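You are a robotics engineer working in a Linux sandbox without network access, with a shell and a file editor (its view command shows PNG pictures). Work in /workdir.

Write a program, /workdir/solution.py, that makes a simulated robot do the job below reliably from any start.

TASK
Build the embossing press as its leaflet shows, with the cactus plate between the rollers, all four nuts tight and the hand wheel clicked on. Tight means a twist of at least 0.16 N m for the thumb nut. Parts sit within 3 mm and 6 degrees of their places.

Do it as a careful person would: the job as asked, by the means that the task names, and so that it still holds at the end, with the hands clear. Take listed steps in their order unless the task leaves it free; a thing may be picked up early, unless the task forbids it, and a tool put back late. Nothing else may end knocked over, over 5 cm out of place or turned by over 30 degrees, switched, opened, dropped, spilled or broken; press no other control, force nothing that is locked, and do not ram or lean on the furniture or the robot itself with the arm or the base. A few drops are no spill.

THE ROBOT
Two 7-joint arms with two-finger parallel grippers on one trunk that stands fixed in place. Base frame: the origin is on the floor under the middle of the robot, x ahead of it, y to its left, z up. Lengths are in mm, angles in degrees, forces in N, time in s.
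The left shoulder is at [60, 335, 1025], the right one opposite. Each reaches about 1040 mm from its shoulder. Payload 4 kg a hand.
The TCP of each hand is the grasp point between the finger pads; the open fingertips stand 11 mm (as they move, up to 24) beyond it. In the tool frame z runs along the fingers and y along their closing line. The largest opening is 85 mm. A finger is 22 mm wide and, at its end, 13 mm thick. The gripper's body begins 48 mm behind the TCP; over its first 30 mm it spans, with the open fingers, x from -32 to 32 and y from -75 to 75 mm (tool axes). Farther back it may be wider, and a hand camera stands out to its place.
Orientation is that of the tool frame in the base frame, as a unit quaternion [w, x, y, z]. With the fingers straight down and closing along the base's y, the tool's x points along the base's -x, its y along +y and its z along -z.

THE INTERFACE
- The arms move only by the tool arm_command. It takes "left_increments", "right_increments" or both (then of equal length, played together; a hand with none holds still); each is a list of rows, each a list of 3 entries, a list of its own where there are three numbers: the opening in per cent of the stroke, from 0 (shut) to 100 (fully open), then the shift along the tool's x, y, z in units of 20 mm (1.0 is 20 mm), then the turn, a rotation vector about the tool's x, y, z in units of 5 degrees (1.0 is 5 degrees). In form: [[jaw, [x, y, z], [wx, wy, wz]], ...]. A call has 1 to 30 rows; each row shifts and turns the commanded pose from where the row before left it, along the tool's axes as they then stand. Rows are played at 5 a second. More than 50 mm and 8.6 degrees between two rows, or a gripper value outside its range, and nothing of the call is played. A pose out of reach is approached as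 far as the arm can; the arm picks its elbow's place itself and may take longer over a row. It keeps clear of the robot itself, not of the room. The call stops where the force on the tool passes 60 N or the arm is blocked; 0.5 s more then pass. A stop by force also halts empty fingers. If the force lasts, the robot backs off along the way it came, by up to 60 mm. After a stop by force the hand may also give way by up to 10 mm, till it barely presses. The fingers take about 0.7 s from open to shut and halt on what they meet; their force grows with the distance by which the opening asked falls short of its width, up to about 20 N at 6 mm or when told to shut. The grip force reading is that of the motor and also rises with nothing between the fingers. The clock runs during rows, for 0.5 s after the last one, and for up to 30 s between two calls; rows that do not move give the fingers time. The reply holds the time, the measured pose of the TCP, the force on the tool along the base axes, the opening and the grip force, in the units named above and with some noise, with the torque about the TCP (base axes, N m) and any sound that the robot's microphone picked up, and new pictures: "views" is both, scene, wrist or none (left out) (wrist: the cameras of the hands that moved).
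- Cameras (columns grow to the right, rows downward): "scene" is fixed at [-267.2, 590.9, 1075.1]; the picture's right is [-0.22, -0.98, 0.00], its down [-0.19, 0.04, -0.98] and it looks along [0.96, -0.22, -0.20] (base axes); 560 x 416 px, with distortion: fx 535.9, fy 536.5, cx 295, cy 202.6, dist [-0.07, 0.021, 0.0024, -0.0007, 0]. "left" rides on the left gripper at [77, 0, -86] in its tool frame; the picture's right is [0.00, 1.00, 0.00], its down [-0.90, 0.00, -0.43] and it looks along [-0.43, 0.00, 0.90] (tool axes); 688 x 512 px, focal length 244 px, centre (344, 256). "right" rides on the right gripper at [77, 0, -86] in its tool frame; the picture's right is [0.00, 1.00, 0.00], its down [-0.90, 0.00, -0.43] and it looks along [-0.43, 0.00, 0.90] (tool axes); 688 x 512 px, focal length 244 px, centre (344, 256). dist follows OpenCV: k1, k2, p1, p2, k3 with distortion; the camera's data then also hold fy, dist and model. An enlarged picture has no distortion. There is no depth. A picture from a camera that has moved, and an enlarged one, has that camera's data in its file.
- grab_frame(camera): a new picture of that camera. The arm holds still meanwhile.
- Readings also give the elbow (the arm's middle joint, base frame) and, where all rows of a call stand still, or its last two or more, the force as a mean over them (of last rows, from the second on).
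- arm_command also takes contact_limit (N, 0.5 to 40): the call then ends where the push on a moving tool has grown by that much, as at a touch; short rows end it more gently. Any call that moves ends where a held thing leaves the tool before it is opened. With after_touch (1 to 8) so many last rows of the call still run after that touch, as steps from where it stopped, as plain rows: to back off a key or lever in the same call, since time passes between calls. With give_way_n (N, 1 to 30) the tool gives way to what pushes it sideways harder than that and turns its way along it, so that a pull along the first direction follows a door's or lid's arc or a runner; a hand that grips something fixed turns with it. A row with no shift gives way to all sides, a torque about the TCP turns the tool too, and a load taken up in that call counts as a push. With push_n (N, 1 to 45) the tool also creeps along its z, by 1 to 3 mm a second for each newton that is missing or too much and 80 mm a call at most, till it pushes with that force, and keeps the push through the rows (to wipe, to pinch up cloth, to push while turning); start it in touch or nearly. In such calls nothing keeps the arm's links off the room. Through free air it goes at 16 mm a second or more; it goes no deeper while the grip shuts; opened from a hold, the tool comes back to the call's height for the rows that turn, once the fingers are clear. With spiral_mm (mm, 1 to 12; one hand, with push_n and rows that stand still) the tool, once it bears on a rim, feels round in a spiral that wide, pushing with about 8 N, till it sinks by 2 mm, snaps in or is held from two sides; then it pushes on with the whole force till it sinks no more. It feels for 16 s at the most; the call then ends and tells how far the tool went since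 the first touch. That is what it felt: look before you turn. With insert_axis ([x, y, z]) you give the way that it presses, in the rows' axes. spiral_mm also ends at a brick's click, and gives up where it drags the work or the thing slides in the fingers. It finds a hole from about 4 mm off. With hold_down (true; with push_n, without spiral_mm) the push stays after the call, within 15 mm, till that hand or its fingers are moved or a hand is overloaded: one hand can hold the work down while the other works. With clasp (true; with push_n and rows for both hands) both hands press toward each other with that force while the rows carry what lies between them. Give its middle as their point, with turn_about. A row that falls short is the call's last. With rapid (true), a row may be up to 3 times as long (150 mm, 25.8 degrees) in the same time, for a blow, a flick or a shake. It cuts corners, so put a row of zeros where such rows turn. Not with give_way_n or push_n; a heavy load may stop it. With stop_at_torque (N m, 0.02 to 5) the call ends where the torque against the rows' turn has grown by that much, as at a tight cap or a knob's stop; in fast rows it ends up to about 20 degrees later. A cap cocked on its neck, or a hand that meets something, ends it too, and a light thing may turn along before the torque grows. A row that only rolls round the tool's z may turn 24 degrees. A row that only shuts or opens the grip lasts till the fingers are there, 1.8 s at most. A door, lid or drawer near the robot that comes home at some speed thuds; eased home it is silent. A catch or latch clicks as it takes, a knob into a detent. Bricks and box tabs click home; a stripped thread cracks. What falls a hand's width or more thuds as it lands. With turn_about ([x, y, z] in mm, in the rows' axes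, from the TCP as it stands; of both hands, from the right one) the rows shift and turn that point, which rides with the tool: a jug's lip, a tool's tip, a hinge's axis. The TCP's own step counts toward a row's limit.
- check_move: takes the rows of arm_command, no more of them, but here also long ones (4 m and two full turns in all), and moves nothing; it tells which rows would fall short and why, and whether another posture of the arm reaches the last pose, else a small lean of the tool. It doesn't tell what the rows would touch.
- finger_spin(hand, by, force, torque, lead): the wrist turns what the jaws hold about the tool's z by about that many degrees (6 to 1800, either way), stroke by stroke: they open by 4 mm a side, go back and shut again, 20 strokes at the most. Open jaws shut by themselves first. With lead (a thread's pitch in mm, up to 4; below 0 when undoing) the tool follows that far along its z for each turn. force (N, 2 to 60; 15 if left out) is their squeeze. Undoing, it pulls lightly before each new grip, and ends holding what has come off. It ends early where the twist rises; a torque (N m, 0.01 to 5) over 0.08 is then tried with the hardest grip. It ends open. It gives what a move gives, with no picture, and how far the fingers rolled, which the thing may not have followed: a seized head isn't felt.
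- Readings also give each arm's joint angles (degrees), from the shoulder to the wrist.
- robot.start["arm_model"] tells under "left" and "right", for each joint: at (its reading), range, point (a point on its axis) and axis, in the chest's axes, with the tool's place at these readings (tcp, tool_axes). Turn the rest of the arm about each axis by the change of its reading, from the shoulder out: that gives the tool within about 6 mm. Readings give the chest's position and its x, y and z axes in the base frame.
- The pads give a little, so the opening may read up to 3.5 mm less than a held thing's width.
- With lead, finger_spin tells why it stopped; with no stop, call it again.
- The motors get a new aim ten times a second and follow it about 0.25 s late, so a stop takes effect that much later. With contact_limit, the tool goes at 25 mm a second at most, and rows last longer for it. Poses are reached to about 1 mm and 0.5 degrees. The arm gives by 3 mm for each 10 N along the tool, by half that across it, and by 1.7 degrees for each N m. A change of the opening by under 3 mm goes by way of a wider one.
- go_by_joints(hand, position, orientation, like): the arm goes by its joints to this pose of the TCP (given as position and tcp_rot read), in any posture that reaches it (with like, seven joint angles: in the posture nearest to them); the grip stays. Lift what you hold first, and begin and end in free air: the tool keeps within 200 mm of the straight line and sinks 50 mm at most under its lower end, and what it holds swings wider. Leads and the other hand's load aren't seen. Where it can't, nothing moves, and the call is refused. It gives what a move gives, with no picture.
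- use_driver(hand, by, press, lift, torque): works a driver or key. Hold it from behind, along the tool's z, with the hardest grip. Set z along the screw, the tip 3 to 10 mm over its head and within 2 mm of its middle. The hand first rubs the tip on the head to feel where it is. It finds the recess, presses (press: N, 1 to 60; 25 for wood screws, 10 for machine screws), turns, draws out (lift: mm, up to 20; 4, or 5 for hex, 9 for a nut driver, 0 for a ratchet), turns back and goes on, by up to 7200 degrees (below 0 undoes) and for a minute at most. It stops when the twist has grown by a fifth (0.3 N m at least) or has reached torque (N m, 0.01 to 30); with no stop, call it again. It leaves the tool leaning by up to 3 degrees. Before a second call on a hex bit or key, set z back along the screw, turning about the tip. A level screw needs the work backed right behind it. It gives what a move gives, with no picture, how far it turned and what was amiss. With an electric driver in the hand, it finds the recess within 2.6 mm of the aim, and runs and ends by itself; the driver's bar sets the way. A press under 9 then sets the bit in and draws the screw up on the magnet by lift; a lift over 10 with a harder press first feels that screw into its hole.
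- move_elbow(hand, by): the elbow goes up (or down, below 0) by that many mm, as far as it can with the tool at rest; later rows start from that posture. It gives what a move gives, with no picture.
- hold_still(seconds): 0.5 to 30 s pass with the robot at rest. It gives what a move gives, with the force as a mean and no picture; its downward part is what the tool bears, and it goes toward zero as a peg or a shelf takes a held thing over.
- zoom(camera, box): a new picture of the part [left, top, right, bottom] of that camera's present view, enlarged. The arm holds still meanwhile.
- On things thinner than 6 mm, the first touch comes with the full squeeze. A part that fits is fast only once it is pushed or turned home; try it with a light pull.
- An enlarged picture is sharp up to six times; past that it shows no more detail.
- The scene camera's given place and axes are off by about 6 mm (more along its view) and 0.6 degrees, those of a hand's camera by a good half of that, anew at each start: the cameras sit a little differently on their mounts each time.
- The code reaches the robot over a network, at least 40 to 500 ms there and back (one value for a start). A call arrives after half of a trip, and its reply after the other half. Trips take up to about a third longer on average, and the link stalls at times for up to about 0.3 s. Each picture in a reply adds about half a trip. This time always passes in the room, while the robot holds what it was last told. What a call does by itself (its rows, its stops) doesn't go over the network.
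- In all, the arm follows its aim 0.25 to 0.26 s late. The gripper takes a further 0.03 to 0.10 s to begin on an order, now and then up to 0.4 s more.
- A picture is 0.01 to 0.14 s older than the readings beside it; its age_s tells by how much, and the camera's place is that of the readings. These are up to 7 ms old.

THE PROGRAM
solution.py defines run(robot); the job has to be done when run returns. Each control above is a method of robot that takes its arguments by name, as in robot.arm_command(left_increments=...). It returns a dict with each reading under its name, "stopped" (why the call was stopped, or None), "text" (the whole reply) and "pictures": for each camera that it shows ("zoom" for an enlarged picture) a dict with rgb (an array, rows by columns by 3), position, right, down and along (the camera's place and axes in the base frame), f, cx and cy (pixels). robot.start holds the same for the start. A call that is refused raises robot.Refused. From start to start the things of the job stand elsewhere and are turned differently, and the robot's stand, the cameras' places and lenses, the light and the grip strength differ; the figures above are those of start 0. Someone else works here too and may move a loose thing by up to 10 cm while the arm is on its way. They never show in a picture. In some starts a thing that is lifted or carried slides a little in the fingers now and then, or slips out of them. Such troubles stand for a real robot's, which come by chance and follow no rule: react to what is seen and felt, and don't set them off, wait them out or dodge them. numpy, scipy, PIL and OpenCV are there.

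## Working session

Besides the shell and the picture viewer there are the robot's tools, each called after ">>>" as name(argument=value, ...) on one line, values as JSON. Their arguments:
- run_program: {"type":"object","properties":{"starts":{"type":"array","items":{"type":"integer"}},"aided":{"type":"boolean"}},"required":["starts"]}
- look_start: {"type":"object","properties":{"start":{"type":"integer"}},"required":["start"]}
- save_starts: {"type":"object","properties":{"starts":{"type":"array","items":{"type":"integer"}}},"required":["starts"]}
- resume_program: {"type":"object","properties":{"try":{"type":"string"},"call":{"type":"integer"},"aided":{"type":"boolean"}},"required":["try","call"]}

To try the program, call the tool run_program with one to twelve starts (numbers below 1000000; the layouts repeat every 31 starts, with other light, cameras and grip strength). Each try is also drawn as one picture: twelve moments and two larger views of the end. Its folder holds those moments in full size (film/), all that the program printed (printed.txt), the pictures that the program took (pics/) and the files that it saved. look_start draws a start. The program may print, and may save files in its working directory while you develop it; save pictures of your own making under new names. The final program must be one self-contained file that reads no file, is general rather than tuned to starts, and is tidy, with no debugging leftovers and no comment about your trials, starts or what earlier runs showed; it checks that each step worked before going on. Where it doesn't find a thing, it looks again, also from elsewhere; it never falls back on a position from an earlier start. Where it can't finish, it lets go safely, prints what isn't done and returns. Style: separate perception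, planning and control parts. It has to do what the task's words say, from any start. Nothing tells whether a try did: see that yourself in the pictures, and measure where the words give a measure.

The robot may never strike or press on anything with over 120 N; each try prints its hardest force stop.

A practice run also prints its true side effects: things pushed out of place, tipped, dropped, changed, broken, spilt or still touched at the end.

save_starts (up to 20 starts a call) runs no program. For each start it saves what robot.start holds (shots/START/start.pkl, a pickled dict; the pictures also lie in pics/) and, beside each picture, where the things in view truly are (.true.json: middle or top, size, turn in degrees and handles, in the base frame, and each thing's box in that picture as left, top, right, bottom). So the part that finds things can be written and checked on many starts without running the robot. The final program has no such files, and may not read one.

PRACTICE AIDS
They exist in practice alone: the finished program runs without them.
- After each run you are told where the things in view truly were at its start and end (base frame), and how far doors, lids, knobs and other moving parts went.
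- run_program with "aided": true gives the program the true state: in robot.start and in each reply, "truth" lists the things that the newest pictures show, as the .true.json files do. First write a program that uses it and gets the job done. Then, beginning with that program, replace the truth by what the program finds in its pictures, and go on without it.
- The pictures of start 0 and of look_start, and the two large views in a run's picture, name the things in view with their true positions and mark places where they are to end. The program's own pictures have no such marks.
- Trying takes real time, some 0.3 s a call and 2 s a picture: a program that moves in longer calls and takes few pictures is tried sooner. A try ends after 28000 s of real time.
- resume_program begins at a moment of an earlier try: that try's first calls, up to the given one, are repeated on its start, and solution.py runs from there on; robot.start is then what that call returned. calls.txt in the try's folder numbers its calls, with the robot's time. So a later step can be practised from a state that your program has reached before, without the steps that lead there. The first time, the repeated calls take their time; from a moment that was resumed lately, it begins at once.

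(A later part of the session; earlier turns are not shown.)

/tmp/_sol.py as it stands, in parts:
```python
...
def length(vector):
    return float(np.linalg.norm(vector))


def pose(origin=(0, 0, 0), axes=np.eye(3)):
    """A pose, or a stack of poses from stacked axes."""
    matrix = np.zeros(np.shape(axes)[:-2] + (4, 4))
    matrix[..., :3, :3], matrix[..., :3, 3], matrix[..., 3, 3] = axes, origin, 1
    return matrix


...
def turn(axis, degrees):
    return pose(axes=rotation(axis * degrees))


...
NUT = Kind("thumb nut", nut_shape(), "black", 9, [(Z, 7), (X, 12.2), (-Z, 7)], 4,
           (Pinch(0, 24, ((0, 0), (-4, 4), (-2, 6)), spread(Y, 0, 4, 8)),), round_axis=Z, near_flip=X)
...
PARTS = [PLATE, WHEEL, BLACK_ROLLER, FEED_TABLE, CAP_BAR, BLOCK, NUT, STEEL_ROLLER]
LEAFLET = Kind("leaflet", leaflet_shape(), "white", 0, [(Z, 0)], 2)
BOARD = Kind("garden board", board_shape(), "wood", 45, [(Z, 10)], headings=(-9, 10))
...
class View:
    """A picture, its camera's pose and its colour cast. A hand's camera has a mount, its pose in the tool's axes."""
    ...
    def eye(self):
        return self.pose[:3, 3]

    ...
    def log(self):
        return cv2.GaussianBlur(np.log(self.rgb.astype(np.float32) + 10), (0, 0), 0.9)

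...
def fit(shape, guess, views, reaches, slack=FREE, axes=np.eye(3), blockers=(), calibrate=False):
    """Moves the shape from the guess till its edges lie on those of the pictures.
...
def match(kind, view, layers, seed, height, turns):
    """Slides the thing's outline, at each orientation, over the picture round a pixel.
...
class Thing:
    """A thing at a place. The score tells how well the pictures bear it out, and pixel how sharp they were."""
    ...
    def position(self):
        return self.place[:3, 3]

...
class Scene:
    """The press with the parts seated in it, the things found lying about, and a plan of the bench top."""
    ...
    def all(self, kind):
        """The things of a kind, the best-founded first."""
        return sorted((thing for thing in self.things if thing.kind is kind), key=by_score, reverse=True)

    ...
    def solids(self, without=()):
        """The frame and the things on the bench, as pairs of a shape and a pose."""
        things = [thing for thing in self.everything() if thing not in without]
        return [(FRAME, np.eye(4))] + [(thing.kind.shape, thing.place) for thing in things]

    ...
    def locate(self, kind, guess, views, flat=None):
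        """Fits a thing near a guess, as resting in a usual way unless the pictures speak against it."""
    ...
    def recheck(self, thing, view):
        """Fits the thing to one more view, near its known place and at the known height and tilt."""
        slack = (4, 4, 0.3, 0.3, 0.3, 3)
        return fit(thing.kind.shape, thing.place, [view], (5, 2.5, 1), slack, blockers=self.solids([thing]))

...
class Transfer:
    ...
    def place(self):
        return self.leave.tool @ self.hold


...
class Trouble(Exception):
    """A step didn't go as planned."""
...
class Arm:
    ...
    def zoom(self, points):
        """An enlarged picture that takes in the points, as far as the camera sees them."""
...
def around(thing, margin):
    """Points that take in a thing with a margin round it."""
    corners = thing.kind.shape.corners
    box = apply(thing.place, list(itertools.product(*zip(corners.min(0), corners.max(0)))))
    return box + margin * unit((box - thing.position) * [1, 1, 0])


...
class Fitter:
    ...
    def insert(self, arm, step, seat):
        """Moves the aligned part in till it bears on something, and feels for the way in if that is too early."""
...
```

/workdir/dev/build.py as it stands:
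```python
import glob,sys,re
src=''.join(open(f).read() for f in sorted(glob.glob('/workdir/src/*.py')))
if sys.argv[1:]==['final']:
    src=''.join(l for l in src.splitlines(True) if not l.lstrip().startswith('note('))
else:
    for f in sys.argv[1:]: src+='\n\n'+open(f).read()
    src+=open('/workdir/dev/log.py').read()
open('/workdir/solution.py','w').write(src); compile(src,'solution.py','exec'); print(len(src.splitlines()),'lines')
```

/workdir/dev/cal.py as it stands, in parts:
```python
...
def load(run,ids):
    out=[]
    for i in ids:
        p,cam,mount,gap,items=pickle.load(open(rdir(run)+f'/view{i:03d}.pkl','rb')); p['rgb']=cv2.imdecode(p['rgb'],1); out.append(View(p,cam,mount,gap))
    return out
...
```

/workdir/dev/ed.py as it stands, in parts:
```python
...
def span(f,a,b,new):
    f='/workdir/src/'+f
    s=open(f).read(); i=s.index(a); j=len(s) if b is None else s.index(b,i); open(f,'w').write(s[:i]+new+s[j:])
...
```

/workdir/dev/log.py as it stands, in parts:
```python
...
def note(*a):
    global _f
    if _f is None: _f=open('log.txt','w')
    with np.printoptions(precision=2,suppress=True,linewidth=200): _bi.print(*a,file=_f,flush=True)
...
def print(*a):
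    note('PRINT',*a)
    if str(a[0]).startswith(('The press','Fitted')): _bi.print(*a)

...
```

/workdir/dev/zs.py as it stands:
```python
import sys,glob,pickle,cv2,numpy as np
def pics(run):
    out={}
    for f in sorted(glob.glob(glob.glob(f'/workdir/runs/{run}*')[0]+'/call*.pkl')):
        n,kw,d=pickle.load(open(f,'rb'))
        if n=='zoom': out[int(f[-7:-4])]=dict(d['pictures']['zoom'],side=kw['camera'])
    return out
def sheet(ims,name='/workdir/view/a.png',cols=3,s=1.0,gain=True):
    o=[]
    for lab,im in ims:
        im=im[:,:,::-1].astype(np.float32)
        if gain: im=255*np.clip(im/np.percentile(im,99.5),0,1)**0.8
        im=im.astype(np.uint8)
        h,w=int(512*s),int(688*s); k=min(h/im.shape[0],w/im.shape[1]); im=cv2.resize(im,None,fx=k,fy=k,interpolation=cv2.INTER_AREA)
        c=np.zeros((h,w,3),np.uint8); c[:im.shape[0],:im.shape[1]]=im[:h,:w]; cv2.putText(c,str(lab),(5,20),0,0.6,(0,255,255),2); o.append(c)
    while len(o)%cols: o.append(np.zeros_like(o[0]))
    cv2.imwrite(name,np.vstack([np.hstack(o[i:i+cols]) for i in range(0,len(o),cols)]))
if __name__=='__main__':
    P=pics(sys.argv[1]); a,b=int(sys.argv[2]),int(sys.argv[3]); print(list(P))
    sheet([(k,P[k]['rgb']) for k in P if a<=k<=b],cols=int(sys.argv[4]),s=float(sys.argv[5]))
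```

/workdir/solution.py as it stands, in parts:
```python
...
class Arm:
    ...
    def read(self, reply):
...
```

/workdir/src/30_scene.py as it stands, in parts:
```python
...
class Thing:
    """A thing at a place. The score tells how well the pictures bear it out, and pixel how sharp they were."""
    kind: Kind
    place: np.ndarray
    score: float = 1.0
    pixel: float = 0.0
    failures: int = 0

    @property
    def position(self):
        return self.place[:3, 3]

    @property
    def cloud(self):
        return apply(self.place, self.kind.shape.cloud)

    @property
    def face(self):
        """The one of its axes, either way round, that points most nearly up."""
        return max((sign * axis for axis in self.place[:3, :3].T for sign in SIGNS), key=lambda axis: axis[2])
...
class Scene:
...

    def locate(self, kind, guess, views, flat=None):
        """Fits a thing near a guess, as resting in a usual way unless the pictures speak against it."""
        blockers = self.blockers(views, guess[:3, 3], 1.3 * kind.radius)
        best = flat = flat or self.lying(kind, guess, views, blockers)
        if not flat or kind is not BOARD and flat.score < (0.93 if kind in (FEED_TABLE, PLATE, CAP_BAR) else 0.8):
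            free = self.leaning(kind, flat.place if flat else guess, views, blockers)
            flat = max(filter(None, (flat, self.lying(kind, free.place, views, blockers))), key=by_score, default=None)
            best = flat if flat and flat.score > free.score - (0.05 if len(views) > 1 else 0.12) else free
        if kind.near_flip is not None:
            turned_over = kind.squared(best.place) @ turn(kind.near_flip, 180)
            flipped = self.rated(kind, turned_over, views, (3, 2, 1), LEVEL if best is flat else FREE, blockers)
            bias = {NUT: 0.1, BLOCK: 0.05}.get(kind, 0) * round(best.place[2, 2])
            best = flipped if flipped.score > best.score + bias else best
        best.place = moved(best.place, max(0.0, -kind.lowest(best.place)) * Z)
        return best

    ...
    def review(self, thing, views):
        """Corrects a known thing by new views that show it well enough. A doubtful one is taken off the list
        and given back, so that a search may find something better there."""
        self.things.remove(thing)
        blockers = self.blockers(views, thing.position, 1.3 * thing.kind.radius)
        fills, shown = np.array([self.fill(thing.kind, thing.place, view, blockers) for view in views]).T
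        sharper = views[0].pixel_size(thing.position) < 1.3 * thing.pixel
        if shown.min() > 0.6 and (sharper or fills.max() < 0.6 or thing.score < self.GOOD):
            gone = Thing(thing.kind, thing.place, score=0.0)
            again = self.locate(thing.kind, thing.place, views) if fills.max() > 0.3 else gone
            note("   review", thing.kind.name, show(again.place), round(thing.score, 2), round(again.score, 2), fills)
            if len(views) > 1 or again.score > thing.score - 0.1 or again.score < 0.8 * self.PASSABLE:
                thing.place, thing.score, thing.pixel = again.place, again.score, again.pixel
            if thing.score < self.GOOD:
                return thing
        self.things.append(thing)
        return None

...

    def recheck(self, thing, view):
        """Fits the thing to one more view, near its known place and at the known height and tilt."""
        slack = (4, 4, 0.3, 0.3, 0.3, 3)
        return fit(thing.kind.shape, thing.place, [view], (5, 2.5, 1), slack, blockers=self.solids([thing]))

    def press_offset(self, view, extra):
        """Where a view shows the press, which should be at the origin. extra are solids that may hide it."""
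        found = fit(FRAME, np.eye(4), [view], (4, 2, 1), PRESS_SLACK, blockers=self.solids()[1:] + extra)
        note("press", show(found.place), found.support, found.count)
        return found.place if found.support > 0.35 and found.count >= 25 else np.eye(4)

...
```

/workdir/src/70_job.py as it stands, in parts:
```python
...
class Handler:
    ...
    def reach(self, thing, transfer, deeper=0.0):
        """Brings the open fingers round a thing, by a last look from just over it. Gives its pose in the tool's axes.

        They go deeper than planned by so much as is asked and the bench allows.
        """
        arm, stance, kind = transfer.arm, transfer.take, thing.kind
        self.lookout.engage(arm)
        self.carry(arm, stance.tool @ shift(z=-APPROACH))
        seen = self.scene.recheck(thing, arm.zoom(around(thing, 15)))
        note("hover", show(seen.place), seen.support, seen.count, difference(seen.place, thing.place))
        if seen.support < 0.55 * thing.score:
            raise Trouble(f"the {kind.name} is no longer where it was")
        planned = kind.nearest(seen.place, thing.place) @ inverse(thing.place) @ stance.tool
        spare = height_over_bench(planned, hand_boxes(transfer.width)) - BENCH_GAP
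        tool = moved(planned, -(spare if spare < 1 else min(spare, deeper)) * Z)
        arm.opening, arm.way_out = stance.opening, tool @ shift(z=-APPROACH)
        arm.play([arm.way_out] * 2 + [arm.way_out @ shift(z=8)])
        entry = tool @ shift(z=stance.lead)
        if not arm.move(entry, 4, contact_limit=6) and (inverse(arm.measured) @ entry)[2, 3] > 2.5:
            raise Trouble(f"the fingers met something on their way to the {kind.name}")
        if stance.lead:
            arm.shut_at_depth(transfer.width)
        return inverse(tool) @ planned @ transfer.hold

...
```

```bash
cd /workdir; cat src/65_lookout.py src/60_arm.py
```

```text
# ======================================================================================
# Control: looking round
# ======================================================================================

ZONES = [((0, 10), (190, 145)), ((260, -20), (135, 115)), ((280, 190), (115, 130)),
         ((-300, -15), (170, 115)), ((-300, 190), (130, 140))]
BOARD_ZONE = ((-400, 0), (90, 115))
PRESS_TOP = np.array(list(itertools.product((-60, 60), (-48, 48), (30, 96))))


def patch(centre, half):
    """A grid of points over a level rectangle."""
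    return np.array([(centre[0] + s * half[0], centre[1] + t * half[1], 0)
                     for s in (-1, -0.5, 0, 0.5, 1) for t in (-1, -0.5, 0, 0.5, 1)])


def around(thing, margin):
    """Points that take in a thing with a margin round it."""
    corners = thing.kind.shape.corners
    box = apply(thing.place, list(itertools.product(*zip(corners.min(0), corners.max(0)))))
    return box + margin * unit((box - thing.position) * [1, 1, 0])


class Lookout:
    """Takes the hands' cameras to where they are needed, and keeps the scene up to date."""

    def __init__(self, robot):
        self.robot = robot
        self.scene = Scene()
        self.arms = [Arm(robot, side) for side in SHOULDERS]
        self.sightings = []

    def obstacles(self):
        return Obstacles(self.scene.clouds())

    def first_views(self):
        """Yields sets of views from where the robot stands: those of the start, then with the wrists rolled."""
        pictures = dict(self.robot.start["pictures"])
        for roll in (0, 70, -140):
            for arm in self.arms if roll else ():
                arm.move(arm.aim @ turn(Z, roll), contact_limit=6)
                pictures[arm.side] = self.robot.grab_frame(camera=arm.side)["pictures"][arm.side]
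            overview = View(pictures["scene"], self.arms[0].base @ camera_pose(pictures["scene"]))
            yield [arm.view(pictures[arm.side]) for arm in self.arms] + [overview]

    def find_press(self):
        """Finds the frame roughly, and puts the arm that is nearer to it first."""
        for views in self.first_views():
            press = find_frame(views, self.arms[0].base)
            if press is not None:
                self.rebase(press)
                self.arms.sort(key=lambda arm: arm.distance(np.zeros(3)))
                return
        raise Trouble("the press's frame can't be found")

    def rebase(self, press):
        for arm in self.arms:
            if not arm.calibrated:
                arm.rebase(press)
        for arm, other in itertools.permutations(self.arms):
            arm.beside = rest_of_robot(other)

    def engage(self, arm):
        """Gets the other arm out of the way, and makes sure that this one's camera is calibrated."""
        for other in self.arms:
            if other is not arm:
                self.park(other)
        if not arm.calibrated:
            self.calibrate(arm)

    def ready(self, arms):
        """Yields those of the arms that can be engaged, each when it is."""
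        for arm in arms:
            try:
                self.engage(arm)
            except Trouble as trouble:
                print(trouble)
            else:
                yield arm

    def park(self, arm):
        if not arm.parked:
            if arm.load or not any(arm.travel(tool, self.obstacles()) for tool in parking_poses(arm)[:4]):
                raise Trouble(f"the {arm.side} arm finds no way to its rest")
            arm.parked = True

    def look(self, arm, points, distance, earlier=(), wish=None, frame=None):
        """A view of the points, or None if the arm can't get one. The picture takes in the frame points too."""
        obstacles = self.obstacles()
        for tool in itertools.islice(viewpoints(arm, points, distance, obstacles, self.scene.hidden, earlier, wish), 8):
            if arm.travel(tool, obstacles):
                return arm.zoom(points if frame is None else frame)
        return None

    def calibrate(self, arm):
        """Finds the frame's pose, and the camera's seat and colour cast, from views of the frame at several rolls."""
        def wish(roll, side):
            def cost(tools, posture):
                cameras = tools @ CAMERA
                bearing = dot(unit(40 * Z - cameras[:, :3, 3]), cameras[:, :3, 0])
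                return abs(posture.roll - roll) / 2 + 40 * abs(bearing - 0.5 * side)
            return cost

        eyes, top = [], apply(shift(z=40), patch((0, 0), (90, 45)))
        for distance, enough in ((240, 0.66), (270, 0.62), (220, 0.58)):
            if not self.arms[0].calibrated:
                view = self.look(arm, patch((0, 0), (150, 100)), distance + 60, eyes)
                press = view and find_frame([view], arm.base)
                self.rebase(np.eye(4) if press is None else press)
            views, sense = [], 1 if arm.joints[6] > 0 else -1
            for roll, side in ((80, 0), (20, 1), (-20, -1), (-80, 0)):
                view = self.look(arm, top, distance, eyes[-1:], wish(sense * roll, side), FRAME.corners)
                if view:
                    views.append(view)
                    eyes.append(view.eye)
            if len(views) > 1:
                found = find_mount(views, self.scene.solids()[1:])
                note("calibration", arm.side, self.scene.cast_of(views), show(found.place), show(found.mount), found.support, found.count)
                if found.support > enough:
                    self.rebase(found.place)
                    arm.mount, arm.tint, arm.calibrated = arm.mount @ found.mount, self.scene.cast_of(views), True
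                    return
        raise Trouble(f"the {arm.side} camera gets no clear view of the frame")

    def glance(self, arm, points, distance, frame=None):
        """A view of the points from a side that they haven't been seen from, or None."""
        target = points.mean(0)
        earlier = [eye for eye, seen in self.sightings if length(seen - target) < 25]
        view = self.look(arm, points, distance, earlier[-5:], frame=frame)
        if view:
            self.sightings.append((view.eye, target))
        return view

    def zone_view(self, centre, half, distance):
        arms = self.ready(arm for arm in self.arms if arm.distance(centre) < 1100)
        return first_of(self.glance(arm, patch(centre, half), distance) for arm in arms)

    def survey(self):
        """Looks over the whole bench for the tall things and the parts."""
        self.engage(self.arms[0])
        views = []
        for zones in (ZONES, ZONES[2::2], ZONES[::2]):
            views += filter(None, (self.zone_view(*zone, 390) for zone in zones))
            leaflets = find_leaflets(views)
            if len(leaflets) >= LEAFLET.count:
                break
        self.scene.things += [Thing(LEAFLET, place) for place in leaflets]
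        for view in views:
            self.scene.search(BOARD, [view])
        for _ in range(3):
            view = not self.scene.all(BOARD) and self.zone_view(*BOARD_ZONE, 390)
            if view:
                self.scene.search(BOARD, [view])
        for view in views:
            self.scene.update([view])
        note("survey", *[f"\n  {thing.kind.name} {show(thing.place)} {thing.score:.2f}" for thing in self.scene.things])

    def hunt(self, kind, near):
        """Looks for a missing part, first round a point and then zone by zone; gives it, or None."""
        known = self.scene.all(kind)
        zones = sorted(ZONES, key=lambda zone: length(near[:2] - zone[0]))
        for centre, half in [(near[:2], (125, 125))] * 2 + zones * 2:
            view = self.zone_view(centre, half, 340)
            if view:
                self.scene.update([view], sought=kind)
                new = [thing for thing in self.scene.all(kind) if thing not in known]
                if new:
                    return max(new, key=by_score)
        return None

    def inspect(self, thing):
        """Looks closely at a thing from two sides. Gives it as it is found then, or None if it isn't there."""
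        kind, point, thing.pixel = thing.kind, thing.position.copy(), np.inf
        for arm in self.ready(sorted(self.arms, key=lambda arm: max(arm.distance(point), 860))):
            views = [self.glance(arm, around(thing, 8), 150 + kind.radius, around(thing, 45)) for _ in range(2)]
            views = list(filter(None, views))
            if views:
                self.scene.update(views, sought=kind)
                found = min(self.scene.all(kind), key=lambda other: length(other.position - point), default=None)
                if found is None or length(found.position - point) > kind.radius + 15:
                    return None
                if kind is PLATE:
                    found.place = self.scene.right_way_round(found, views)
                found.failures = max(found.failures, thing.failures)
                note("inspected", show(found.place), found.score)
                return found
        raise Trouble(f"no camera can be brought near the {kind.name}")

    def press_views(self):
        """Views of the press from three sides."""
        self.engage(self.arms[0])
        return list(filter(None, (self.glance(self.arms[0], PRESS_TOP, 220, FRAME.corners) for _ in range(3))))

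    def missing_from_press(self, steps):
        """Those of the steps whose parts new views don't show in their seats."""
        views = self.press_views()
        return [step for step in steps if self.scene.shows_seated(step, views) is False]


# ======================================================================================
# Control: one arm
# ======================================================================================

SHOULDERS = {"left": (60, 335, 1025), "right": (60, -335, 1025)}
JOINT_SIGNS = {"left": np.array([-1, 1, 1, 1, 1, 1, 1]), "right": np.array([1, 1, -1, 1, -1, 1, -1])}


class Trouble(Exception):
    """A step didn't go as planned."""


def camera_pose(picture):
    axes = np.array([picture[name] for name in ("right", "down", "along")]).T
    return pose(picture["position"], Rotation.from_matrix(axes).as_matrix())


class Arm:
    """Moves one arm, keeps track of where its tool is, and takes its pictures.

    base is the robot's pose, aim where the tool was told to be, and measured where it reads to be.
    While the hand is in among things, way_out is the pose to which it can go straight back. beside
    holds points on the rest of the robot, misses the poses at which a grip failed, sounds what has
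    been heard, and setbacks how many swings in a row have been stopped.
    """

    def __init__(self, robot, side):
        self.robot, self.side = robot, side
        self.outward = np.sign(SHOULDERS[side][1])
        self.base = shift(z=-BENCH_HEIGHT)
        self.opening, self.load, self.way_out = FULL_GAP, None, None
        self.calibrated = self.parked = False
        self.beside, self.misses, self.sounds, self.setbacks = None, [], "", 0
        self.read(robot.start)
        self.aim = self.measured
        self.mount = inverse(self.measured) @ self.base @ camera_pose(robot.start["pictures"][side])
        self.tint = np.zeros(2)

    @property
    def shoulder(self):
        return self.base @ pose(SHOULDERS[self.side])

    @property
    def boxes(self):
        return hand_boxes(round(self.gap)) + ([held_box(self.load.kind, self.load.hold)] if self.load else [])

    @property
    def holding(self):
        return self.load is not None and -4.5 < self.gap - self.load.width < 2.5

    def distance(self, point):
        """How far a point is from the shoulder, seen from above."""
        return length(self.shoulder[:2, 3] - point[:2])

    def rebase(self, press):
        """Goes over to the axes of the press, which has been found at this pose."""
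        self.base, self.aim, self.measured = inverse(press) @ [self.base, self.aim, self.measured]

    def ask(self, control, **arguments):
        """Calls one of the robot's controls and gives the reply."""
        try:
            return control(**arguments)
        except self.robot.Refused as refusal:
            raise Trouble(f"the {self.side} arm's command was refused: {refusal}") from None

    def read(self, reply):
        w, x, y, z = reply[self.side + "_tcp_rot"]
        self.measured = self.base @ pose(reply[self.side + "_position"], Rotation.from_quat([x, y, z, w]).as_matrix())
        self.gap = reply[self.side + "_finger_gap"]
        self.force = self.base[:3, :3] @ reply[self.side + "_force"]
        self.joints = JOINT_SIGNS[self.side] * reply[self.side + "_joint angles"]
        self.text = reply["text"]
        self.stopped = reply["stopped"] or ""
        self.sounds += str(reply.get("heard", ""))

    def arrive(self, reply, goal):
        """Takes in the reply to a move; tells whether the goal was reached without a stop."""
        self.read(reply)
        self.parked = False
        reached = not self.stopped and not any(words in self.text for words in ("out of reach", "measured one"))
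        self.aim = goal if reached and difference(goal, self.measured)[0] < 6 else self.measured
        return reached

    def play(self, poses, **options):
        """Runs straight from pose to pose; tells whether the last one was reached without a stop."""
        steps = [inverse(a) @ b for a, b in itertools.pairwise([self.aim, *poses])]
        rows = [[100 * self.opening / FULL_GAP, (step[:3, 3] / 20).tolist(), (rotation_vector(step) / 5).tolist()]
                for step in steps]
        for first in range(0, len(rows), 30):
            reply = self.ask(self.robot.arm_command, **{self.side + "_increments": rows[first:first + 30]}, **options)
            if not self.arrive(reply, poses[first:first + 30][-1]):
                return False
        return True

    def move(self, goal, stride=15.0, **options):
        return self.play(interpolate(self.aim, goal, stride), **options)

    def feel_in(self, direction, spiral):
        """Bears on along a direction, feeling round for the way in."""
        self.play([self.aim] * 3, push_n=10, insert_axis=(direction @ self.aim[:3, :3]).tolist(), spiral_mm=spiral)
        self.aim = self.measured

    def spin(self, **options):
        """Turns what is between the fingers, stroke by stroke; gives how far they rolled."""
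        reply = self.ask(self.robot.finger_spin, hand=self.side, **options)
        self.read(reply)
        self.aim, self.opening = self.measured, self.gap
        return abs(reply.get("fingers rolled", 0))

    def set_fingers(self, opening):
        self.opening = float(np.clip(opening, 0, FULL_GAP))
        self.play([self.aim] * 2)

    def shut_at_depth(self, width):
        """Shuts the fingers to a width step by step, drawing the hand back so that their tips keep their depth."""
        for gap in np.linspace(self.opening, width, int((self.opening - width) / 7) + 2)[1:]:
            drawn_back = self.aim @ shift(z=fingertip(self.opening) - fingertip(gap))
            self.opening = float(gap)
            self.play([drawn_back] * 2)

    def swing(self, goal, joints):
        """Goes by the joints to a pose, in the posture nearest to these angles; tells whether the robot would."""
        target = inverse(self.base) @ goal
        x, y, z, w = Rotation.from_matrix(target[:3, :3]).as_quat().tolist()
        try:
            reply = self.robot.go_by_joints(hand=self.side, position=target[:3, 3].tolist(), orientation=[w, x, y, z],
                                            like=(JOINT_SIGNS[self.side] * joints).tolist())
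        except self.robot.Refused:
            note("refused", show(goal), _sys.exc_info()[1])
            return False
        self.setbacks = 0 if self.arrive(reply, goal) else self.setbacks + 1
        if self.setbacks:
            raise Trouble(f"the {self.side} arm was stopped on its way")
        return True

    def go_by_joints(self, goal, joints, halvings=3):
        """Swings the joints evenly to these angles and a pose; tells whether the robot would.

        A wide swing, or one that it refuses as a whole, is made in two halves.
        """
        narrow = abs(joints - self.joints)[:6].max() < 60
        if (narrow or not halvings) and self.swing(goal, joints):
            return True
        middle = (self.joints + joints) / 2
        halves = (links(self.shoulder, middle)[2], middle), (goal, joints)
        return halvings > 0 and all(self.go_by_joints(*half, halvings - 1) for half in halves)

    def travel(self, goal, obstacles):
        """Goes to a pose by a clear way, ending with the elbow up; tells whether there was one."""
        stops = Routes(self, goal, obstacles).first()
        note("route", *[show(stop.tool) for stop in stops])
        return bool(stops) and all(self.go_by_joints(stop.tool, stop.joints) for stop in stops)

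    def view(self, picture):
        return View(picture, between(self.aim, self.measured, 0.25) @ self.mount, self.mount, self.gap, self.tint)

    def zoom(self, points):
        """An enlarged picture that takes in the points, as far as the camera sees them."""
        lens = self.robot.start["pictures"][self.side]
        size = np.array(lens["rgb"].shape[1::-1])
        local = apply(inverse(self.aim @ self.mount), points)
        pixels = np.clip(local[:, :2] / np.maximum(local[:, 2:], 1) * lens["f"] + size / 2, 0, size)
        low, high = pixels.min(0), pixels.max(0)
        half = size * np.clip(((high - low) / size).max(), 1 / 6, 1) / 2
        centre = np.clip((low + high) / 2, half, size - half)
        box = [int(round(value)) for value in (*(centre - half), *(centre + half))]
        return self.view(self.ask(self.robot.zoom, camera=self.side, box=box)["pictures"]["zoom"])
```

```bash
cd /workdir; grep -n "near_flip\|NUT = \|def squared\|def settled\|def nearest" -A3 src/10_models.py | head -90; ls -t dev | head -20; ls -t /tmp/*.py | head
```

```text
113:    near_flip: an axis about which a half turn leaves it only nearly the same.
114-    leans: upward axes with which it falls onto its usual side when it is let go.
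115-    """
116-    name: str
--
125:    near_flip: np.ndarray = None
126-    leans: tuple = ()
127-    headings: tuple = (-180, 180)
128-
--
145:    def settled(self, place):
146-        """Where the thing comes to rest if it is let go just over the bench."""
147-        ups = np.vstack([(place @ self.symmetries)[:, :3, :3] @ up for up, _ in self.rests])
148-        place = pose(place[:3, 3], rotation(swing(ups[ups[:, 2].argmax()], Z)) @ place[:3, :3])
--
151:    def nearest(self, place, other):
152-        """The pose that puts the thing at the same place and is turned least from another pose."""
153-        same = min(place @ self.symmetries, key=lambda turned: difference(turned, other)[1])
154-        if self.round_axis is None:
--
159:    def squared(self, place):
160-        """The same place, with a round thing's x axis turned level."""
161-        if self.round_axis is None or abs(place[2, :3] @ self.round_axis) > 0.999:
162-            return place
--
180:             near_flip=X)
181-STEEL_ROLLER = Kind("steel roller", roller_shape("steel", -72), "steel", 15, [(Z, 21), (Z, 13)], 1,
182:                    (ROLLER_PINCH,), round_axis=Y, near_flip=Z)
183-BLACK_ROLLER = Kind("black roller", roller_shape("black", -53), "black", 17, [(Z, 21), (Z, 13)], 1,
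184-                    (ROLLER_PINCH,), (Z,), Y)
185-FEED_TABLE = Kind("feed table", slab_shape((80, 54, 6), "slate", (-14, 14), 3.5), "slate", 17, [(Z, 3)], 2,
--
194:NUT = Kind("thumb nut", nut_shape(), "black", 9, [(Z, 7), (X, 12.2), (-Z, 7)], 4,
195:           (Pinch(0, 24, ((0, 0), (-4, 4), (-2, 6)), spread(Y, 0, 4, 8)),), round_axis=Z, near_flip=X)
196-WHEEL = Kind("hand wheel", wheel_shape(), "red", 9, [(Z, 31), (Z, 27.5), (Y, 7.1), (-Y, 14.75)], 1,
197:             (Pinch(0, 55, ((0, 0), (-6, 6), (-7, 7)), spread(Y, 0, 5, 9), 4),), round_axis=Y, near_flip=Z)
198-PARTS = [PLATE, WHEEL, BLACK_ROLLER, FEED_TABLE, CAP_BAR, BLOCK, NUT, STEEL_ROLLER]
199-LEAFLET = Kind("leaflet", leaflet_shape(), "white", 0, [(Z, 0)], 2)
200-BOARD = Kind("garden board", board_shape(), "wood", 45, [(Z, 10)], headings=(-9, 10))
log.py
nuts.py
plate.py
stress.py
cal.py
s.py
plan.py
ov.py
dropstat.py
lib.py
why2.py
why.py
map.py
grips.py
drops.py
refused.py
resume.py
ed.py
l.sh
v.py
/tmp/_sol.py
/tmp/t.py
/tmp/chk.py
/tmp/e.py
/tmp/pg.py
/tmp/c2.py
/tmp/e1.py
/tmp/b2.py
/tmp/b1.py
/tmp/a4.py
```

```bash
cd /workdir; cat dev/lib.py; cat dev/log.py; ls -d runs/* 2>/dev/null | tail -5; ls | head -40
```

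```text
import glob,sys,pickle,json,os,time
_src=''.join(open(f).read() for f in sorted(glob.glob('/workdir/src/*.py')))
open('/tmp/_sol.py','w').write(_src)
exec(compile(_src,'/tmp/_sol.py','exec'))
sys.path.insert(0,'/workdir/dev')
from zs import sheet
np.set_printoptions(precision=2,suppress=True,linewidth=170)
def qpose(d,s):
    q=d[s+'_tcp_rot']; return pose(d[s+'_position'],Rotation.from_quat([*q[1:],q[0]]).as_matrix())
def given(p): return pose(p['position'],Rotation.from_matrix(np.array([p[k] for k in ('right','down','along')]).T).as_matrix())
def bright(rgb):
    im=rgb.astype(np.float32); return np.ascontiguousarray((255*np.clip(im/np.percentile(im,99.5),0,1)**.8).astype(np.uint8))
def draw(view,items,im=None,hand=False,col=(255,0,255),r=12):
    im=bright(view.rgb) if im is None else im
    for shape,place in items:
        P,_=shape.edges(apply(inverse(place),view.eye))
        for u in view.project(apply(place,P)):
            if abs(u).max()<3000: cv2.circle(im,tuple(np.round(u*16).astype(int).tolist()),r,col,-1,cv2.LINE_AA,4)
    if hand:
        c,_=cv2.findContours((view.clear<.5).astype(np.uint8),cv2.RETR_LIST,cv2.CHAIN_APPROX_NONE); cv2.drawContours(im,c,-1,(0,255,0),1)
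    return im
def show(T): return np.r_[T[:3,3],Rotation.from_matrix(T[:3,:3]).as_euler('ZYX',degrees=True)].round(2)
def truth(s):
    th={}
    for c in ['scene','left','right']:
        for t in json.load(open(f'/workdir/shots/{s%31}/pics/000_{c}.true.json'))['things']:
            th[(t['name'],tuple(t.get('centre',t.get('top',[]))))]=t
    return th
def note(*a): pass
def rdir(run): return sorted(glob.glob(f'/workdir/runs/{run}' if '_' in str(run) else f'/workdir/runs/*_start{run}'))[-1]
def calls(run):
    out={}
    for f in sorted(glob.glob(rdir(run)+'/call*.pkl')):
        n,kw,d=pickle.load(open(f,'rb'))
        for p in (d.get('pictures') or {}).values():
            if p['rgb'].ndim<3: p['rgb']=cv2.imdecode(p['rgb'],1)
        out[int(f.split('call')[-1][:-4])]=(n,kw,d)
    return out
def old_views(run,F,mounts={}):
    out={}
    for i,(n,kw,d) in calls(run).items():
        if 'left_position' in d: last=d
        if n in('zoom','grab_frame') and kw['camera']!='scene':
            s=kw['camera']; p=list(d['pictures'].values())[0]; m=mounts.get(s,np.eye(4)); out[i]=View(p,inverse(F)@given(p)@m,CAMERA@m,last[s+'_finger_gap'])
    return out
def views(run):
    out={}
    for f in sorted(glob.glob(rdir(run)+'/view*.pkl')):
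        p,cam,mount,gap,items=pickle.load(open(f,'rb')); p['rgb']=cv2.imdecode(p['rgb'],1); v=View(p,cam,mount,gap,p.get('tint',np.zeros(2)))
        K={k.name:k for k in PARTS+[LEAFLET,BOARD]}; v.items=[(K[n],P) for n,P in items]; out[int(f.split('view')[-1][:-4])]=v
    return out
exec('def _state('+open('/workdir/dev/log.py').read().split('def _state(')[1])
class Dummy: _n=0
def state(run,n=None):
    fs=sorted(glob.glob(rdir(run)+'/state*.pkl'),key=lambda f:int(f.split('state')[-1][:-4])); f=fs[-1] if n is None else [f for f in fs if int(f.split('state')[-1][:-4])<=n][-1]
    return restore(Dummy(),pickle.load(open(f,'rb')))
def crop(v,p,r,n=360,items=(),gam=.6):
    p=np.array(p,float); c=v.project(p[None])[0]; s=n/2/(r/v.pixel_size(p))
    M=np.array([[s,0,n/2-s*c[0]],[0,s,n/2-s*c[1]]]); im=(255*np.clip(v.rgb/np.percentile(v.rgb,92),0,1)**gam).astype(np.uint8)
    im=cv2.warpAffine(im,M,(n,n),flags=cv2.INTER_CUBIC)
    for shape,place in items:
        P,_=shape.edges(apply(inverse(place),v.eye))
        for u in v.project(apply(place,P))@M[:,:2].T+M[:,2]:
            if abs(u).max()<3000: cv2.circle(im,tuple(np.round(u*16).astype(int).tolist()),20,(255,0,255),-1,cv2.LINE_AA,4)
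    return im
def grid(ims,cols=4):
    n=max(im.shape[0] for _,im in ims); m=max(im.shape[1] for _,im in ims); out=np.zeros((-(-len(ims)//cols)*n,min(cols,len(ims))*m,3),np.uint8)
    for k,(t,im) in enumerate(ims):
        im=im.copy(); cv2.putText(im,str(t),(3,14),0,.5,(255,255,0),1); out[k//cols*n:,k%cols*m:][:im.shape[0],:im.shape[1]]=im
    cv2.imwrite('/workdir/view/a.png',out[...,::-1])
def sees(v,p,m=20):
    p=np.array(p,float); c=v.project(p[None])[0]; return v.pixel_size(p)>0 and (c>m).all() and (c<v.size-m).all() and v.sample(v.clear,p[None])[0]>.9
def base_of(run,V=None,C=None,side=None):
    V=V or views(run); C=C or calls(run); out=[]
    for i in sorted(V)[-8:]:
        s=C[i][1]['camera']; d=next(C[j][2] for j in range(i,0,-1) if 'left_position' in C[j][2]); out.append(V[i].pose@inverse(V[i].mount)@inverse(qpose(d,s)))
    return pose(np.mean([o[:3,3] for o in out],0),Rotation.from_matrix([o[:3,:3] for o in out]).mean().as_matrix())


import pickle as _pk, time as _tm, traceback as _tb, builtins as _bi, sys as _sys
class _Log:
    def __init__(s,robot):
        s._r=robot; s.start=robot.start; s.Refused=robot.Refused; s._n=0
        _pk.dump(('start',{},robot.start),open('call000.pkl','wb'))
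    def __getattr__(s,name):
        def f(**kw):
            if _tm.process_time()>2500: raise TimeoutError('dev cpu limit')
            t=_tm.time(); d=getattr(s._r,name)(**kw); s._n+=1
            k={a:(b if 'increments' not in a else len(b)) for a,b in kw.items()}
            side=kw.get('hand') or next((a.split('_')[0] for a in kw if 'increments' in a),None)
            extra=[l for l in d['text'].split('\n') if not l.startswith(('left_','right_','t:','chest','joints allow')) and 'joints allow' not in l]
            rd=f"{d[side+'_position']} F{d[side+'_force']} T{d[side+'_torque']} gap {d[side+'_finger_gap']} j7 {d[side+'_joint angles'][6]} j6 {d[side+'_joint angles'][5]}" if side and side+'_position' in d else ''
            if name=='zoom': extra=[]; k={}
            if name=='go_by_joints': k={'hand':side}
            note(f'#{s._n} {name} {k} t={d.get("t")} r{_tm.time()-t:.1f} c{_tm.process_time():.0f} {rd} {" | ".join(extra)}')
            q=dict(d)
            if name=='zoom': q['pictures']={}
            if q.get('pictures'): q['pictures']={c:dict(p,rgb=cv2.imencode('.jpg',p['rgb'],[1,98,cv2.IMWRITE_JPEG_SAMPLING_FACTOR,0x111111])[1]) for c,p in q['pictures'].items()}
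            _pk.dump((name,kw,q),open(f'call{s._n:03d}.pkl','wb'))
            return d
        return f
_f=None
def note(*a):
    global _f
    if _f is None: _f=open('log.txt','w')
    with np.printoptions(precision=2,suppress=True,linewidth=200): _bi.print(*a,file=_f,flush=True)
def show(T): return "["+" ".join(f"{x:.1f}" for x in np.r_[T[:3,3],Rotation.from_matrix(T[:3,:3]).as_euler('ZYX',degrees=True)])+"]"
_zoom=Arm.zoom; _scenes=[]; _init=Scene.__init__
def _i(s): _init(s); _scenes.append(s)
Scene.__init__=_i
_vi=View.__init__
def _v(s,picture,*a): _vi(s,picture,*a); s._p=picture
View.__init__=_v
def _z(s,points):
    v=_zoom(s,points); p=dict(v._p,tint=v.tint,rgb=cv2.imencode('.jpg',v._p['rgb'],[1,98,cv2.IMWRITE_JPEG_SAMPLING_FACTOR,0x111111])[1])
    _pk.dump((p,v.pose,v.mount,v.gap,[(t.kind.name,t.place) for t in _scenes[-1].everything()]),open(f'view{s.robot._n:03d}.pkl','wb')); return v
Arm.zoom=_z
_run=run
def run(robot):
    t=_tm.time()
    import signal
    def _late(*a): raise TimeoutError('dev limit')
    try: signal.signal(signal.SIGALRM,_late); signal.alarm(5400)
    except Exception as e: note('no alarm',e)
    try: _run(_Log(robot))
    except Exception:
        note(_tb.format_exc()); _bi.print(_tb.format_exc()[-150:])
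    note('real',_tm.time()-t,'cpu',_tm.process_time())
def print(*a):
    note('PRINT',*a)
    if str(a[0]).startswith(('The press','Fitted')): _bi.print(*a)

def _state(b):
    sc=b.scene; T=lambda ts:[(t.kind.name,t.place,t.score,t.pixel,t.failures) for t in ts]
    return dict(things=T(sc.things),seated=[s.name for s in sc.seated],bare=sc.bare,wood=sc.wood,start=b.lookout.robot.start,
        arms=[{k:v for k,v in vars(a).items() if k not in('robot','load')} for a in b.arms],loads=[a.load and (a.load.kind.name,a.load.hold,a.load.width,a.load.opening) for a in b.arms])
def dump(b):
    n=b.lookout.robot._n; st=_state(b); st['start']={k:v for k,v in st['start'].items() if k!='truth'}
    st['start']['pictures']={c:dict(p,rgb=np.zeros(p['rgb'].shape[:2]+(0,),np.uint8)) for c,p in st['start']['pictures'].items()}
    _pk.dump(st,open(f'state{n:03d}.pkl','wb')); return n
def restore(robot,st):
    robot.start=st['start']; b=Builder(robot); K={k.name:k for k in PARTS+[LEAFLET,BOARD]}
    b.arms.sort(key=lambda a:a.side!=st['arms'][0]['side'])
    for a,d in zip(b.arms,st['arms']): vars(a).update(d)
    sc=b.scene; sc.things=[Thing(K[n],*x) for n,*x in st['things']]; sc.bare,sc.wood=st['bare'],st['wood']
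    sc.seated={s:Thing(s.kind,s.seat) for k,s in enumerate(STEPS) if s.name in st['seated'] or k<len(st['seated']) and not isinstance(st['seated'][0],str)} if 'loads' in st else {s:Thing(s.kind,s.seat) for s in STEPS[:len(st['seated'])]}
    for a,l in zip(b.arms,st.get('loads',())): a.load=l and Load(K[l[0]],*l[1:])
    return b
_restore=restore
def restore(robot,st):
    b=_restore(robot,st)
    for arm,other in itertools.permutations(b.arms): arm.beside=rest_of_robot(other); arm.sounds=''; arm.misses=getattr(arm,'misses',[]); arm.setbacks=0
    return b
runs/032_start218
runs/033_start219
runs/033_start220
runs/033_start222
runs/033_start245
dev
pics
runs
shots
solution.py
src
start0
view
```

```bash
cd /workdir; export OMP_NUM_THREADS=1 OPENBLAS_NUM_THREADS=1; cp -r src /tmp/src_before_034; cat > /tmp/e5.py <<'EOF'
import sys
sys.path.insert(0,'/workdir/dev'); from ed import *
sub(S,'''    """A thing at a place. The score tells how well the pictures bear it out, and pixel how sharp they were."""
    kind: Kind
    place: np.ndarray
    score: float = 1.0
    pixel: float = 0.0
    failures: int = 0
''','''    """A thing at a place. The score tells how well the pictures bear it out, and pixel how sharp they were.

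    side_known says that a close look has settled which way up it lies.
    """
    kind: Kind
    place: np.ndarray
    score: float = 1.0
    pixel: float = 0.0
    failures: int = 0
    side_known: bool = False
''')
sub(S,"def locate(self, kind, guess, views, flat=None):","def locate(self, kind, guess, views, flat=None, side_known=False):")
sub(S,"        if kind.near_flip is not None:\n            turned_over","        if kind.near_flip is not None and not side_known:\n            turned_over")
sub(S,"again = self.locate(thing.kind, thing.place, views) if fills.max() > 0.3 else gone",
 "again = self.locate(thing.kind, thing.place, views, None, thing.side_known) if fills.max() > 0.3 else gone")
span(S,"    def recheck(self, thing, view):","    def press_offset",'''    def recheck(self, thing, view, change=np.eye(4)):
        """Fits the thing to one more view, near its known place (after a change) and at the known height and tilt."""
        slack = (4, 4, 0.3, 0.3, 0.3, 3)
        return fit(thing.kind.shape, thing.place @ change, [view], (5, 2.5, 1), slack, blockers=self.solids([thing]))

    def correct_side(self, nut, view):
        """Turns a nut that lies flat over if a view from just above shows it the other way up; tells whether so."""
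        if abs(nut.place[2, 2]) < 0.95 or nut.position[2] > 25:
            return False
        as_known, turned_over = (self.recheck(nut, view, turn(X, degrees)) for degrees in (0, 180))
        note("SIDE", as_known.support, turned_over.support)
        if turned_over.support < max(as_known.support + 0.05, self.PASSABLE):
            return False
        nut.place, nut.side_known = turned_over.place, True
        return True

''')
sub(J,'''        seen = self.scene.recheck(thing, arm.zoom(around(thing, 15)))
''','''        view = arm.zoom(around(thing, 15))
        if kind is NUT and self.scene.correct_side(thing, view):
            raise Trouble("the nut lies the other way up")
        seen = self.scene.recheck(thing, view)
''')
EOF
python3 /tmp/e5.py; grep -h "hover" -B1 runs/033_start222/log.txt | head -30; cat /tmp/t.py | head -50
```

```text
#29 zoom {} t=None r1.2 c53  
hover [248.1 -76.2 16.0 -39.3 -0.1 0.1] 0.9525032577149222 119 (0.4592574320883572, 0.3656666613690315)
--
#54 zoom {} t=None r1.1 c57  
hover [241.8 16.5 16.1 -174.3 -0.0 0.0] 0.955690669862943 118 (1.5897961860949477, 0.2117002240559593)
--
#78 zoom {} t=None r1.0 c63  
hover [-187.7 -32.1 20.9 -3.4 -30.0 -0.3] 0.8419885397480995 120 (0.9219239141466892, 0.1293313383608559)
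--
#102 zoom {} t=None r1.2 c69  
hover [130.8 57.6 15.9 -38.0 -0.1 0.1] 0.9276702105183058 118 (1.415967116936762, 0.4637619119351456)
--
#124 zoom {} t=None r1.0 c74  
hover [312.8 164.8 16.1 -109.1 -0.1 -0.0] 0.9150625334751691 118 (0.9439426958519674, 0.5970287502010858)
--
#158 zoom {} t=None r1.1 c89  
hover [-34.3 -89.6 3.0 -173.8 0.0 -0.1] 0.8607622672830384 109 (1.1564527762793995, 0.12159160057248007)
--
#180 zoom {} t=None r1.1 c95  
hover [188.6 -52.2 3.1 149.5 -0.1 180.0] 0.9573851217677063 129 (0.5931967979274083, 0.1362486914779968)
--
#202 zoom {} t=None r0.9 c104  
hover [187.4 -52.1 3.1 -28.6 0.1 -0.1] 0.9569024536516766 129 (0.8333005958959909, 0.32516230294732273)
--
#224 zoom {} t=None r1.0 c110  
hover [252.9 192.0 2.9 -89.6 0.1 0.1] 0.8945060726580978 138 (0.5439733968364898, 0.5132319126635906)
--
#243 zoom {} t=None r0.9 c114  
hover [215.1 -29.2 3.1 -29.9 0.1 -180.0] 0.9611113829813597 129 (0.30177895228073226, 0.22473633838029858)
--
import sys,re; sys.path.insert(0,'/workdir/dev')
from lib import *
def loadview(d,i):
    p,cam,mount,gap,items=pickle.load(open(f'{d}/view{i:03d}.pkl','rb')); p['rgb']=cv2.imdecode(p['rgb'],1); return View(p,cam,mount,gap,p.get('tint',np.zeros(2)))
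def P(s):
    v=[float(x) for x in s.split()]; return pose(v[:3],Rotation.from_euler('ZYX',v[3:],degrees=True).as_matrix())
cases=[]
for d in sorted(glob.glob('/workdir/runs/03[0-3]_*')+glob.glob('/workdir/runs/02[789]_*')):
    z=[];kind=None
    if not glob.glob(d+'/view*.pkl'): continue
    for l in open(d+'/log.txt'):
        m=re.match(r'#(\d+) zoom',l)
        if m: z.append(int(m[1]))
        if l.startswith('STEP'): step=l
        if l.startswith('inspected'): ins=(z[-2:],P(l.split('[')[1].split(']')[0]),float(l.split()[-1]))
        if l.startswith('TRANSFER'): kind='nut' in step
        if l.startswith('STAGING'): kind='nut' in l
        if l.startswith('hover') and kind:
            T=P(l.split('[')[1].split(']')[0]); kind=None
            if abs(T[2,2])>0.99 and T[2,3]<12: cases.append((d,ins,z[-1],T))
print(len(cases), sum(c[3][2,2]<0 for c in cases))
pickle.dump(cases,open('/tmp/cases.pkl','wb'))
out=[]
for d,(ids,T0,s0),h,T in cases:
    v=loadview(d,h); up=T if T[2,2]>0 else T@turn(X,180); r=[]
    for g in (up,up@turn(X,180)):
        f=fit(NUT.shape,g,[v],(3,2,1),(4,4,0.3,0.3,0.3,3)); r.append(f.support)
    out.append((r[1]-r[0],r[0],r[1],d[14:],h,round(T[2,2])))
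out.sort(reverse=True)
for o in out[:24]: print(*[round(x,2) if isinstance(x,float) else x for x in o])
print([ (round(o[0],2),o[3],o[4]) for o in out if o[5]<0])
print(np.percentile([o[0] for o in out],[1,10,50,90,95]))
D={(c[0][14:],c[2]):c for c in cases}
grid([(f'{o[0]:.2f} {o[5]}',crop(loadview(D[o[3],o[4]][0],o[4]),D[o[3],o[4]][3][:3,3],18,200)) for o in out[:24]],8)
```

```bash
cd /workdir; export OMP_NUM_THREADS=1 OPENBLAS_NUM_THREADS=1; cat > /tmp/t2.py <<'EOF'
import sys,re; sys.path.insert(0,'/workdir/dev')
from lib import *
import lib
K={k.name:k for k in PARTS+[LEAFLET,BOARD]}
def loadview(d,i):
    p,cam,mount,gap,items=pickle.load(open(f'{d}/view{i:03d}.pkl','rb')); p['rgb']=cv2.imdecode(p['rgb'],1); return View(p,cam,mount,gap,p.get('tint',np.zeros(2))),items
def P(s):
    v=[float(x) for x in s.split()]; return pose(v[:3],Rotation.from_euler('ZYX',v[3:],degrees=True).as_matrix())
cases=[]
for d in sorted(glob.glob('/workdir/runs/03[0-3]_*')+glob.glob('/workdir/runs/02[789]_*')):
    z=[];kind=None
    if not glob.glob(d+'/view*.pkl'): continue
    for l in open(d+'/log.txt'):
        m=re.match(r'#(\d+) zoom',l)
        if m: z.append(int(m[1]))
        if l.startswith('STEP'): step=l
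        if l.startswith('TRANSFER'): kind='nut' in step
        if l.startswith('STAGING'): kind='nut' in l
        if l.startswith('hover') and kind:
            T=P(l.split('[')[1].split(']')[0]); kind=None
            cases.append((d,z[-1],T))
print(len(cases))
out=[]
last=[None]
lib.note=lambda *a: last.__setitem__(0,a)
for d,h,T in cases:
    v,items=loadview(d,h); sc=Scene(); sc.things=[Thing(K[n],p) for n,p in items]
    nut=min(sc.all(NUT),key=lambda t:length(t.position-T[:3,3])); last[0]=None
    z0=nut.place[2,2]; hgt=nut.position[2]
    r=sc.correct_side(nut,v)
    if last[0]: out.append((last[0][2]-last[0][1],last[0][1],last[0][2],d[14:],h,round(z0,2),round(hgt,1),r))
out.sort(reverse=True)
print(len(out))
for o in out[:14]: print(*[round(x,2) if isinstance(x,float) else x for x in o])
print(np.percentile([o[0] for o in out],[1,10,50,90,95])); print(np.percentile([o[6] for o in out],[0,10,50,90,100]))
EOF
python3 /tmp/t2.py
```

```text
447
410
0.15 0.75 0.89 033_start222 522 1.0 7.0 True
0.0 0.0 0.0 031_start201 758 1.0 7.0 False
0.0 0.0 0.0 031_start200 494 1.0 7.0 False
-0.07 0.73 0.66 030_start188 534 1.0 7.0 False
-0.1 0.76 0.66 028_start162 378 1.0 7.0 False
-0.11 0.76 0.65 030_start203 470 1.0 7.0 False
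-0.11 0.76 0.65 031_start193 604 1.0 7.0 False
-0.12 0.8 0.68 029_start175 573 1.0 7.0 False
-0.12 0.77 0.65 030_start188 603 1.0 7.0 False
-0.12 0.67 0.55 032_start214 809 1.0 7.0 False
-0.12 0.74 0.62 032_start218 415 1.0 7.0 False
-0.13 0.76 0.63 032_start214 755 1.0 7.0 False
-0.13 0.81 0.69 029_start175 438 1.0 7.0 False
-0.13 0.78 0.65 032_start214 698 1.0 7.0 False
[-0.38 -0.34 -0.29 -0.17 -0.14]
[ 7.   7.   7.   7.  11.9]
```

```bash
cd /workdir; export OMP_NUM_THREADS=1 OPENBLAS_NUM_THREADS=1; python3 dev/build.py final; grep -n "note(\|show(\|_sys\|dump(\|truth\|open(\|pickle\|_pk" solution.py; awk 'length>120{print FILENAME": "FNR}' solution.py; grep -n -i "start [0-9]\|trial\|earlier run\|debug\|todo\|practice\|tuned" solution.py; python3 -m pyflakes solution.py 2>&1 | head; cat > /tmp/unused.py <<'EOF'
import ast,collections,re
src=open('/workdir/solution.py').read(); t=ast.parse(src)
words=collections.Counter(re.findall(r'[A-Za-z_][A-Za-z_0-9]*',src))
for n in ast.walk(t):
    if isinstance(n,(ast.FunctionDef,ast.ClassDef)) and words[n.name]<2 and not n.name.startswith('__'): print('unused def',n.name)
    if isinstance(n,ast.Name) and isinstance(n.ctx,ast.Store) and words[n.id]<2: print('unused name',n.id,n.lineno)
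    if isinstance(n,ast.FunctionDef):
        st={x.id for x in ast.walk(n) if isinstance(x,ast.Name) and isinstance(x.ctx,ast.Store)}|{a.arg for a in n.args.args}
        ld={x.id for x in ast.walk(n) if isinstance(x,ast.Name) and isinstance(x.ctx,ast.Load)}
        u=st-ld-{'_','self'}
        if u: print('unused local',n.name,u)
    if isinstance(n,(ast.Import,ast.ImportFrom)):
        for a in n.names:
            if words[(a.asname or a.name).split('.')[0]]<2: print('unused import',a.name)
EOF
python3 /tmp/unused.py; head -60 solution.py; grep -n "^ *# [^=]" solution.py
```

```text
2927 lines
1784:    def is_open(self, grip, k):
1797:                if self.costs[grip, k] < (found.cost if found else np.inf) and self.is_open(grip, k):
657:    trials = np.array(list(itertools.product(*[stations[2:-2] if s > reach / 2 else [0.0] for s in slack[:3]])))
658:    expected = np.round(trials @ rows[:, :3].T * 8 / reach).astype(int) + 8
660:    return trials[(votes * (1 - 0.05 * np.linalg.norm(trials, axis=1) / reach)).argmax()]
python3.13: No module named pyflakes
unused def run
"""Builds the embossing press of the leaflet with a two-armed robot.

The file has five parts: geometry, the models of the things, perception, planning and control.
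Lengths are in mm and angles in degrees. A pose is a 4 x 4 matrix. Once the press's frame has been
found, all is given in its axes: x to the right as seen from its front, y to its back and z up from
the bench top.
"""
import collections
import functools
import itertools
from dataclasses import dataclass, replace

import cv2
import numpy as np
from scipy.sparse.csgraph import dijkstra
from scipy.spatial import ConvexHull
from scipy.spatial.transform import Rotation

# ======================================================================================
# Geometry
# ======================================================================================

X, Y, Z = np.eye(3)
SIGNS = (1, -1)


def unit(vectors):
    return vectors / (np.linalg.norm(vectors, axis=-1, keepdims=True) + 1e-12)


def length(vector):
    return float(np.linalg.norm(vector))


def pose(origin=(0, 0, 0), axes=np.eye(3)):
    """A pose, or a stack of poses from stacked axes."""
    matrix = np.zeros(np.shape(axes)[:-2] + (4, 4))
    matrix[..., :3, :3], matrix[..., :3, 3], matrix[..., 3, 3] = axes, origin, 1
    return matrix


def shift(x=0.0, y=0.0, z=0.0):
    return pose((x, y, z))


def rotation(vector):
    """The matrix of a rotation vector given in degrees."""
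    return cv2.Rodrigues(np.radians(np.asarray(vector, float)))[0]


def rotation_vector(matrix):
    return Rotation.from_matrix(matrix[:3, :3]).as_rotvec(degrees=True)


def turn(axis, degrees):
    return pose(axes=rotation(axis * degrees))


def inverse(matrix):
    return pose(-matrix[:3, 3] @ matrix[:3, :3], matrix[:3, :3].T)
20:# Geometry
229:# Models of the things
232:# The frame is bolted to the bench, so the bench's edges are given in the press's axes. Walls stand
233:# at its right end and behind it.
457:# The hand, in the tool's axes.
507:# Perception: pictures and model fitting
777:# Perception: what lies where
1332:# Planning: reach, clearance and paths
1629:# Planning: grips and transfers
1945:    # Where the fingers would meet the bench before the thing does, it is let go so far above it.
1947:    # Where a thing can't be gripped squarely, the fingers shut on it rolled and turned by one of these.
2100:# Control: one arm
2267:# Control: looking round
2463:# Control: handling the parts
2614:# Control: fitting a part into the press
2622:# How far short of its seat a part may stop when it has found its way in. The nut stops on its thread
2623:# and the wheel at its catch; with the plate, the fingertips meet the feed table first.
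2747:# Control: the job
```

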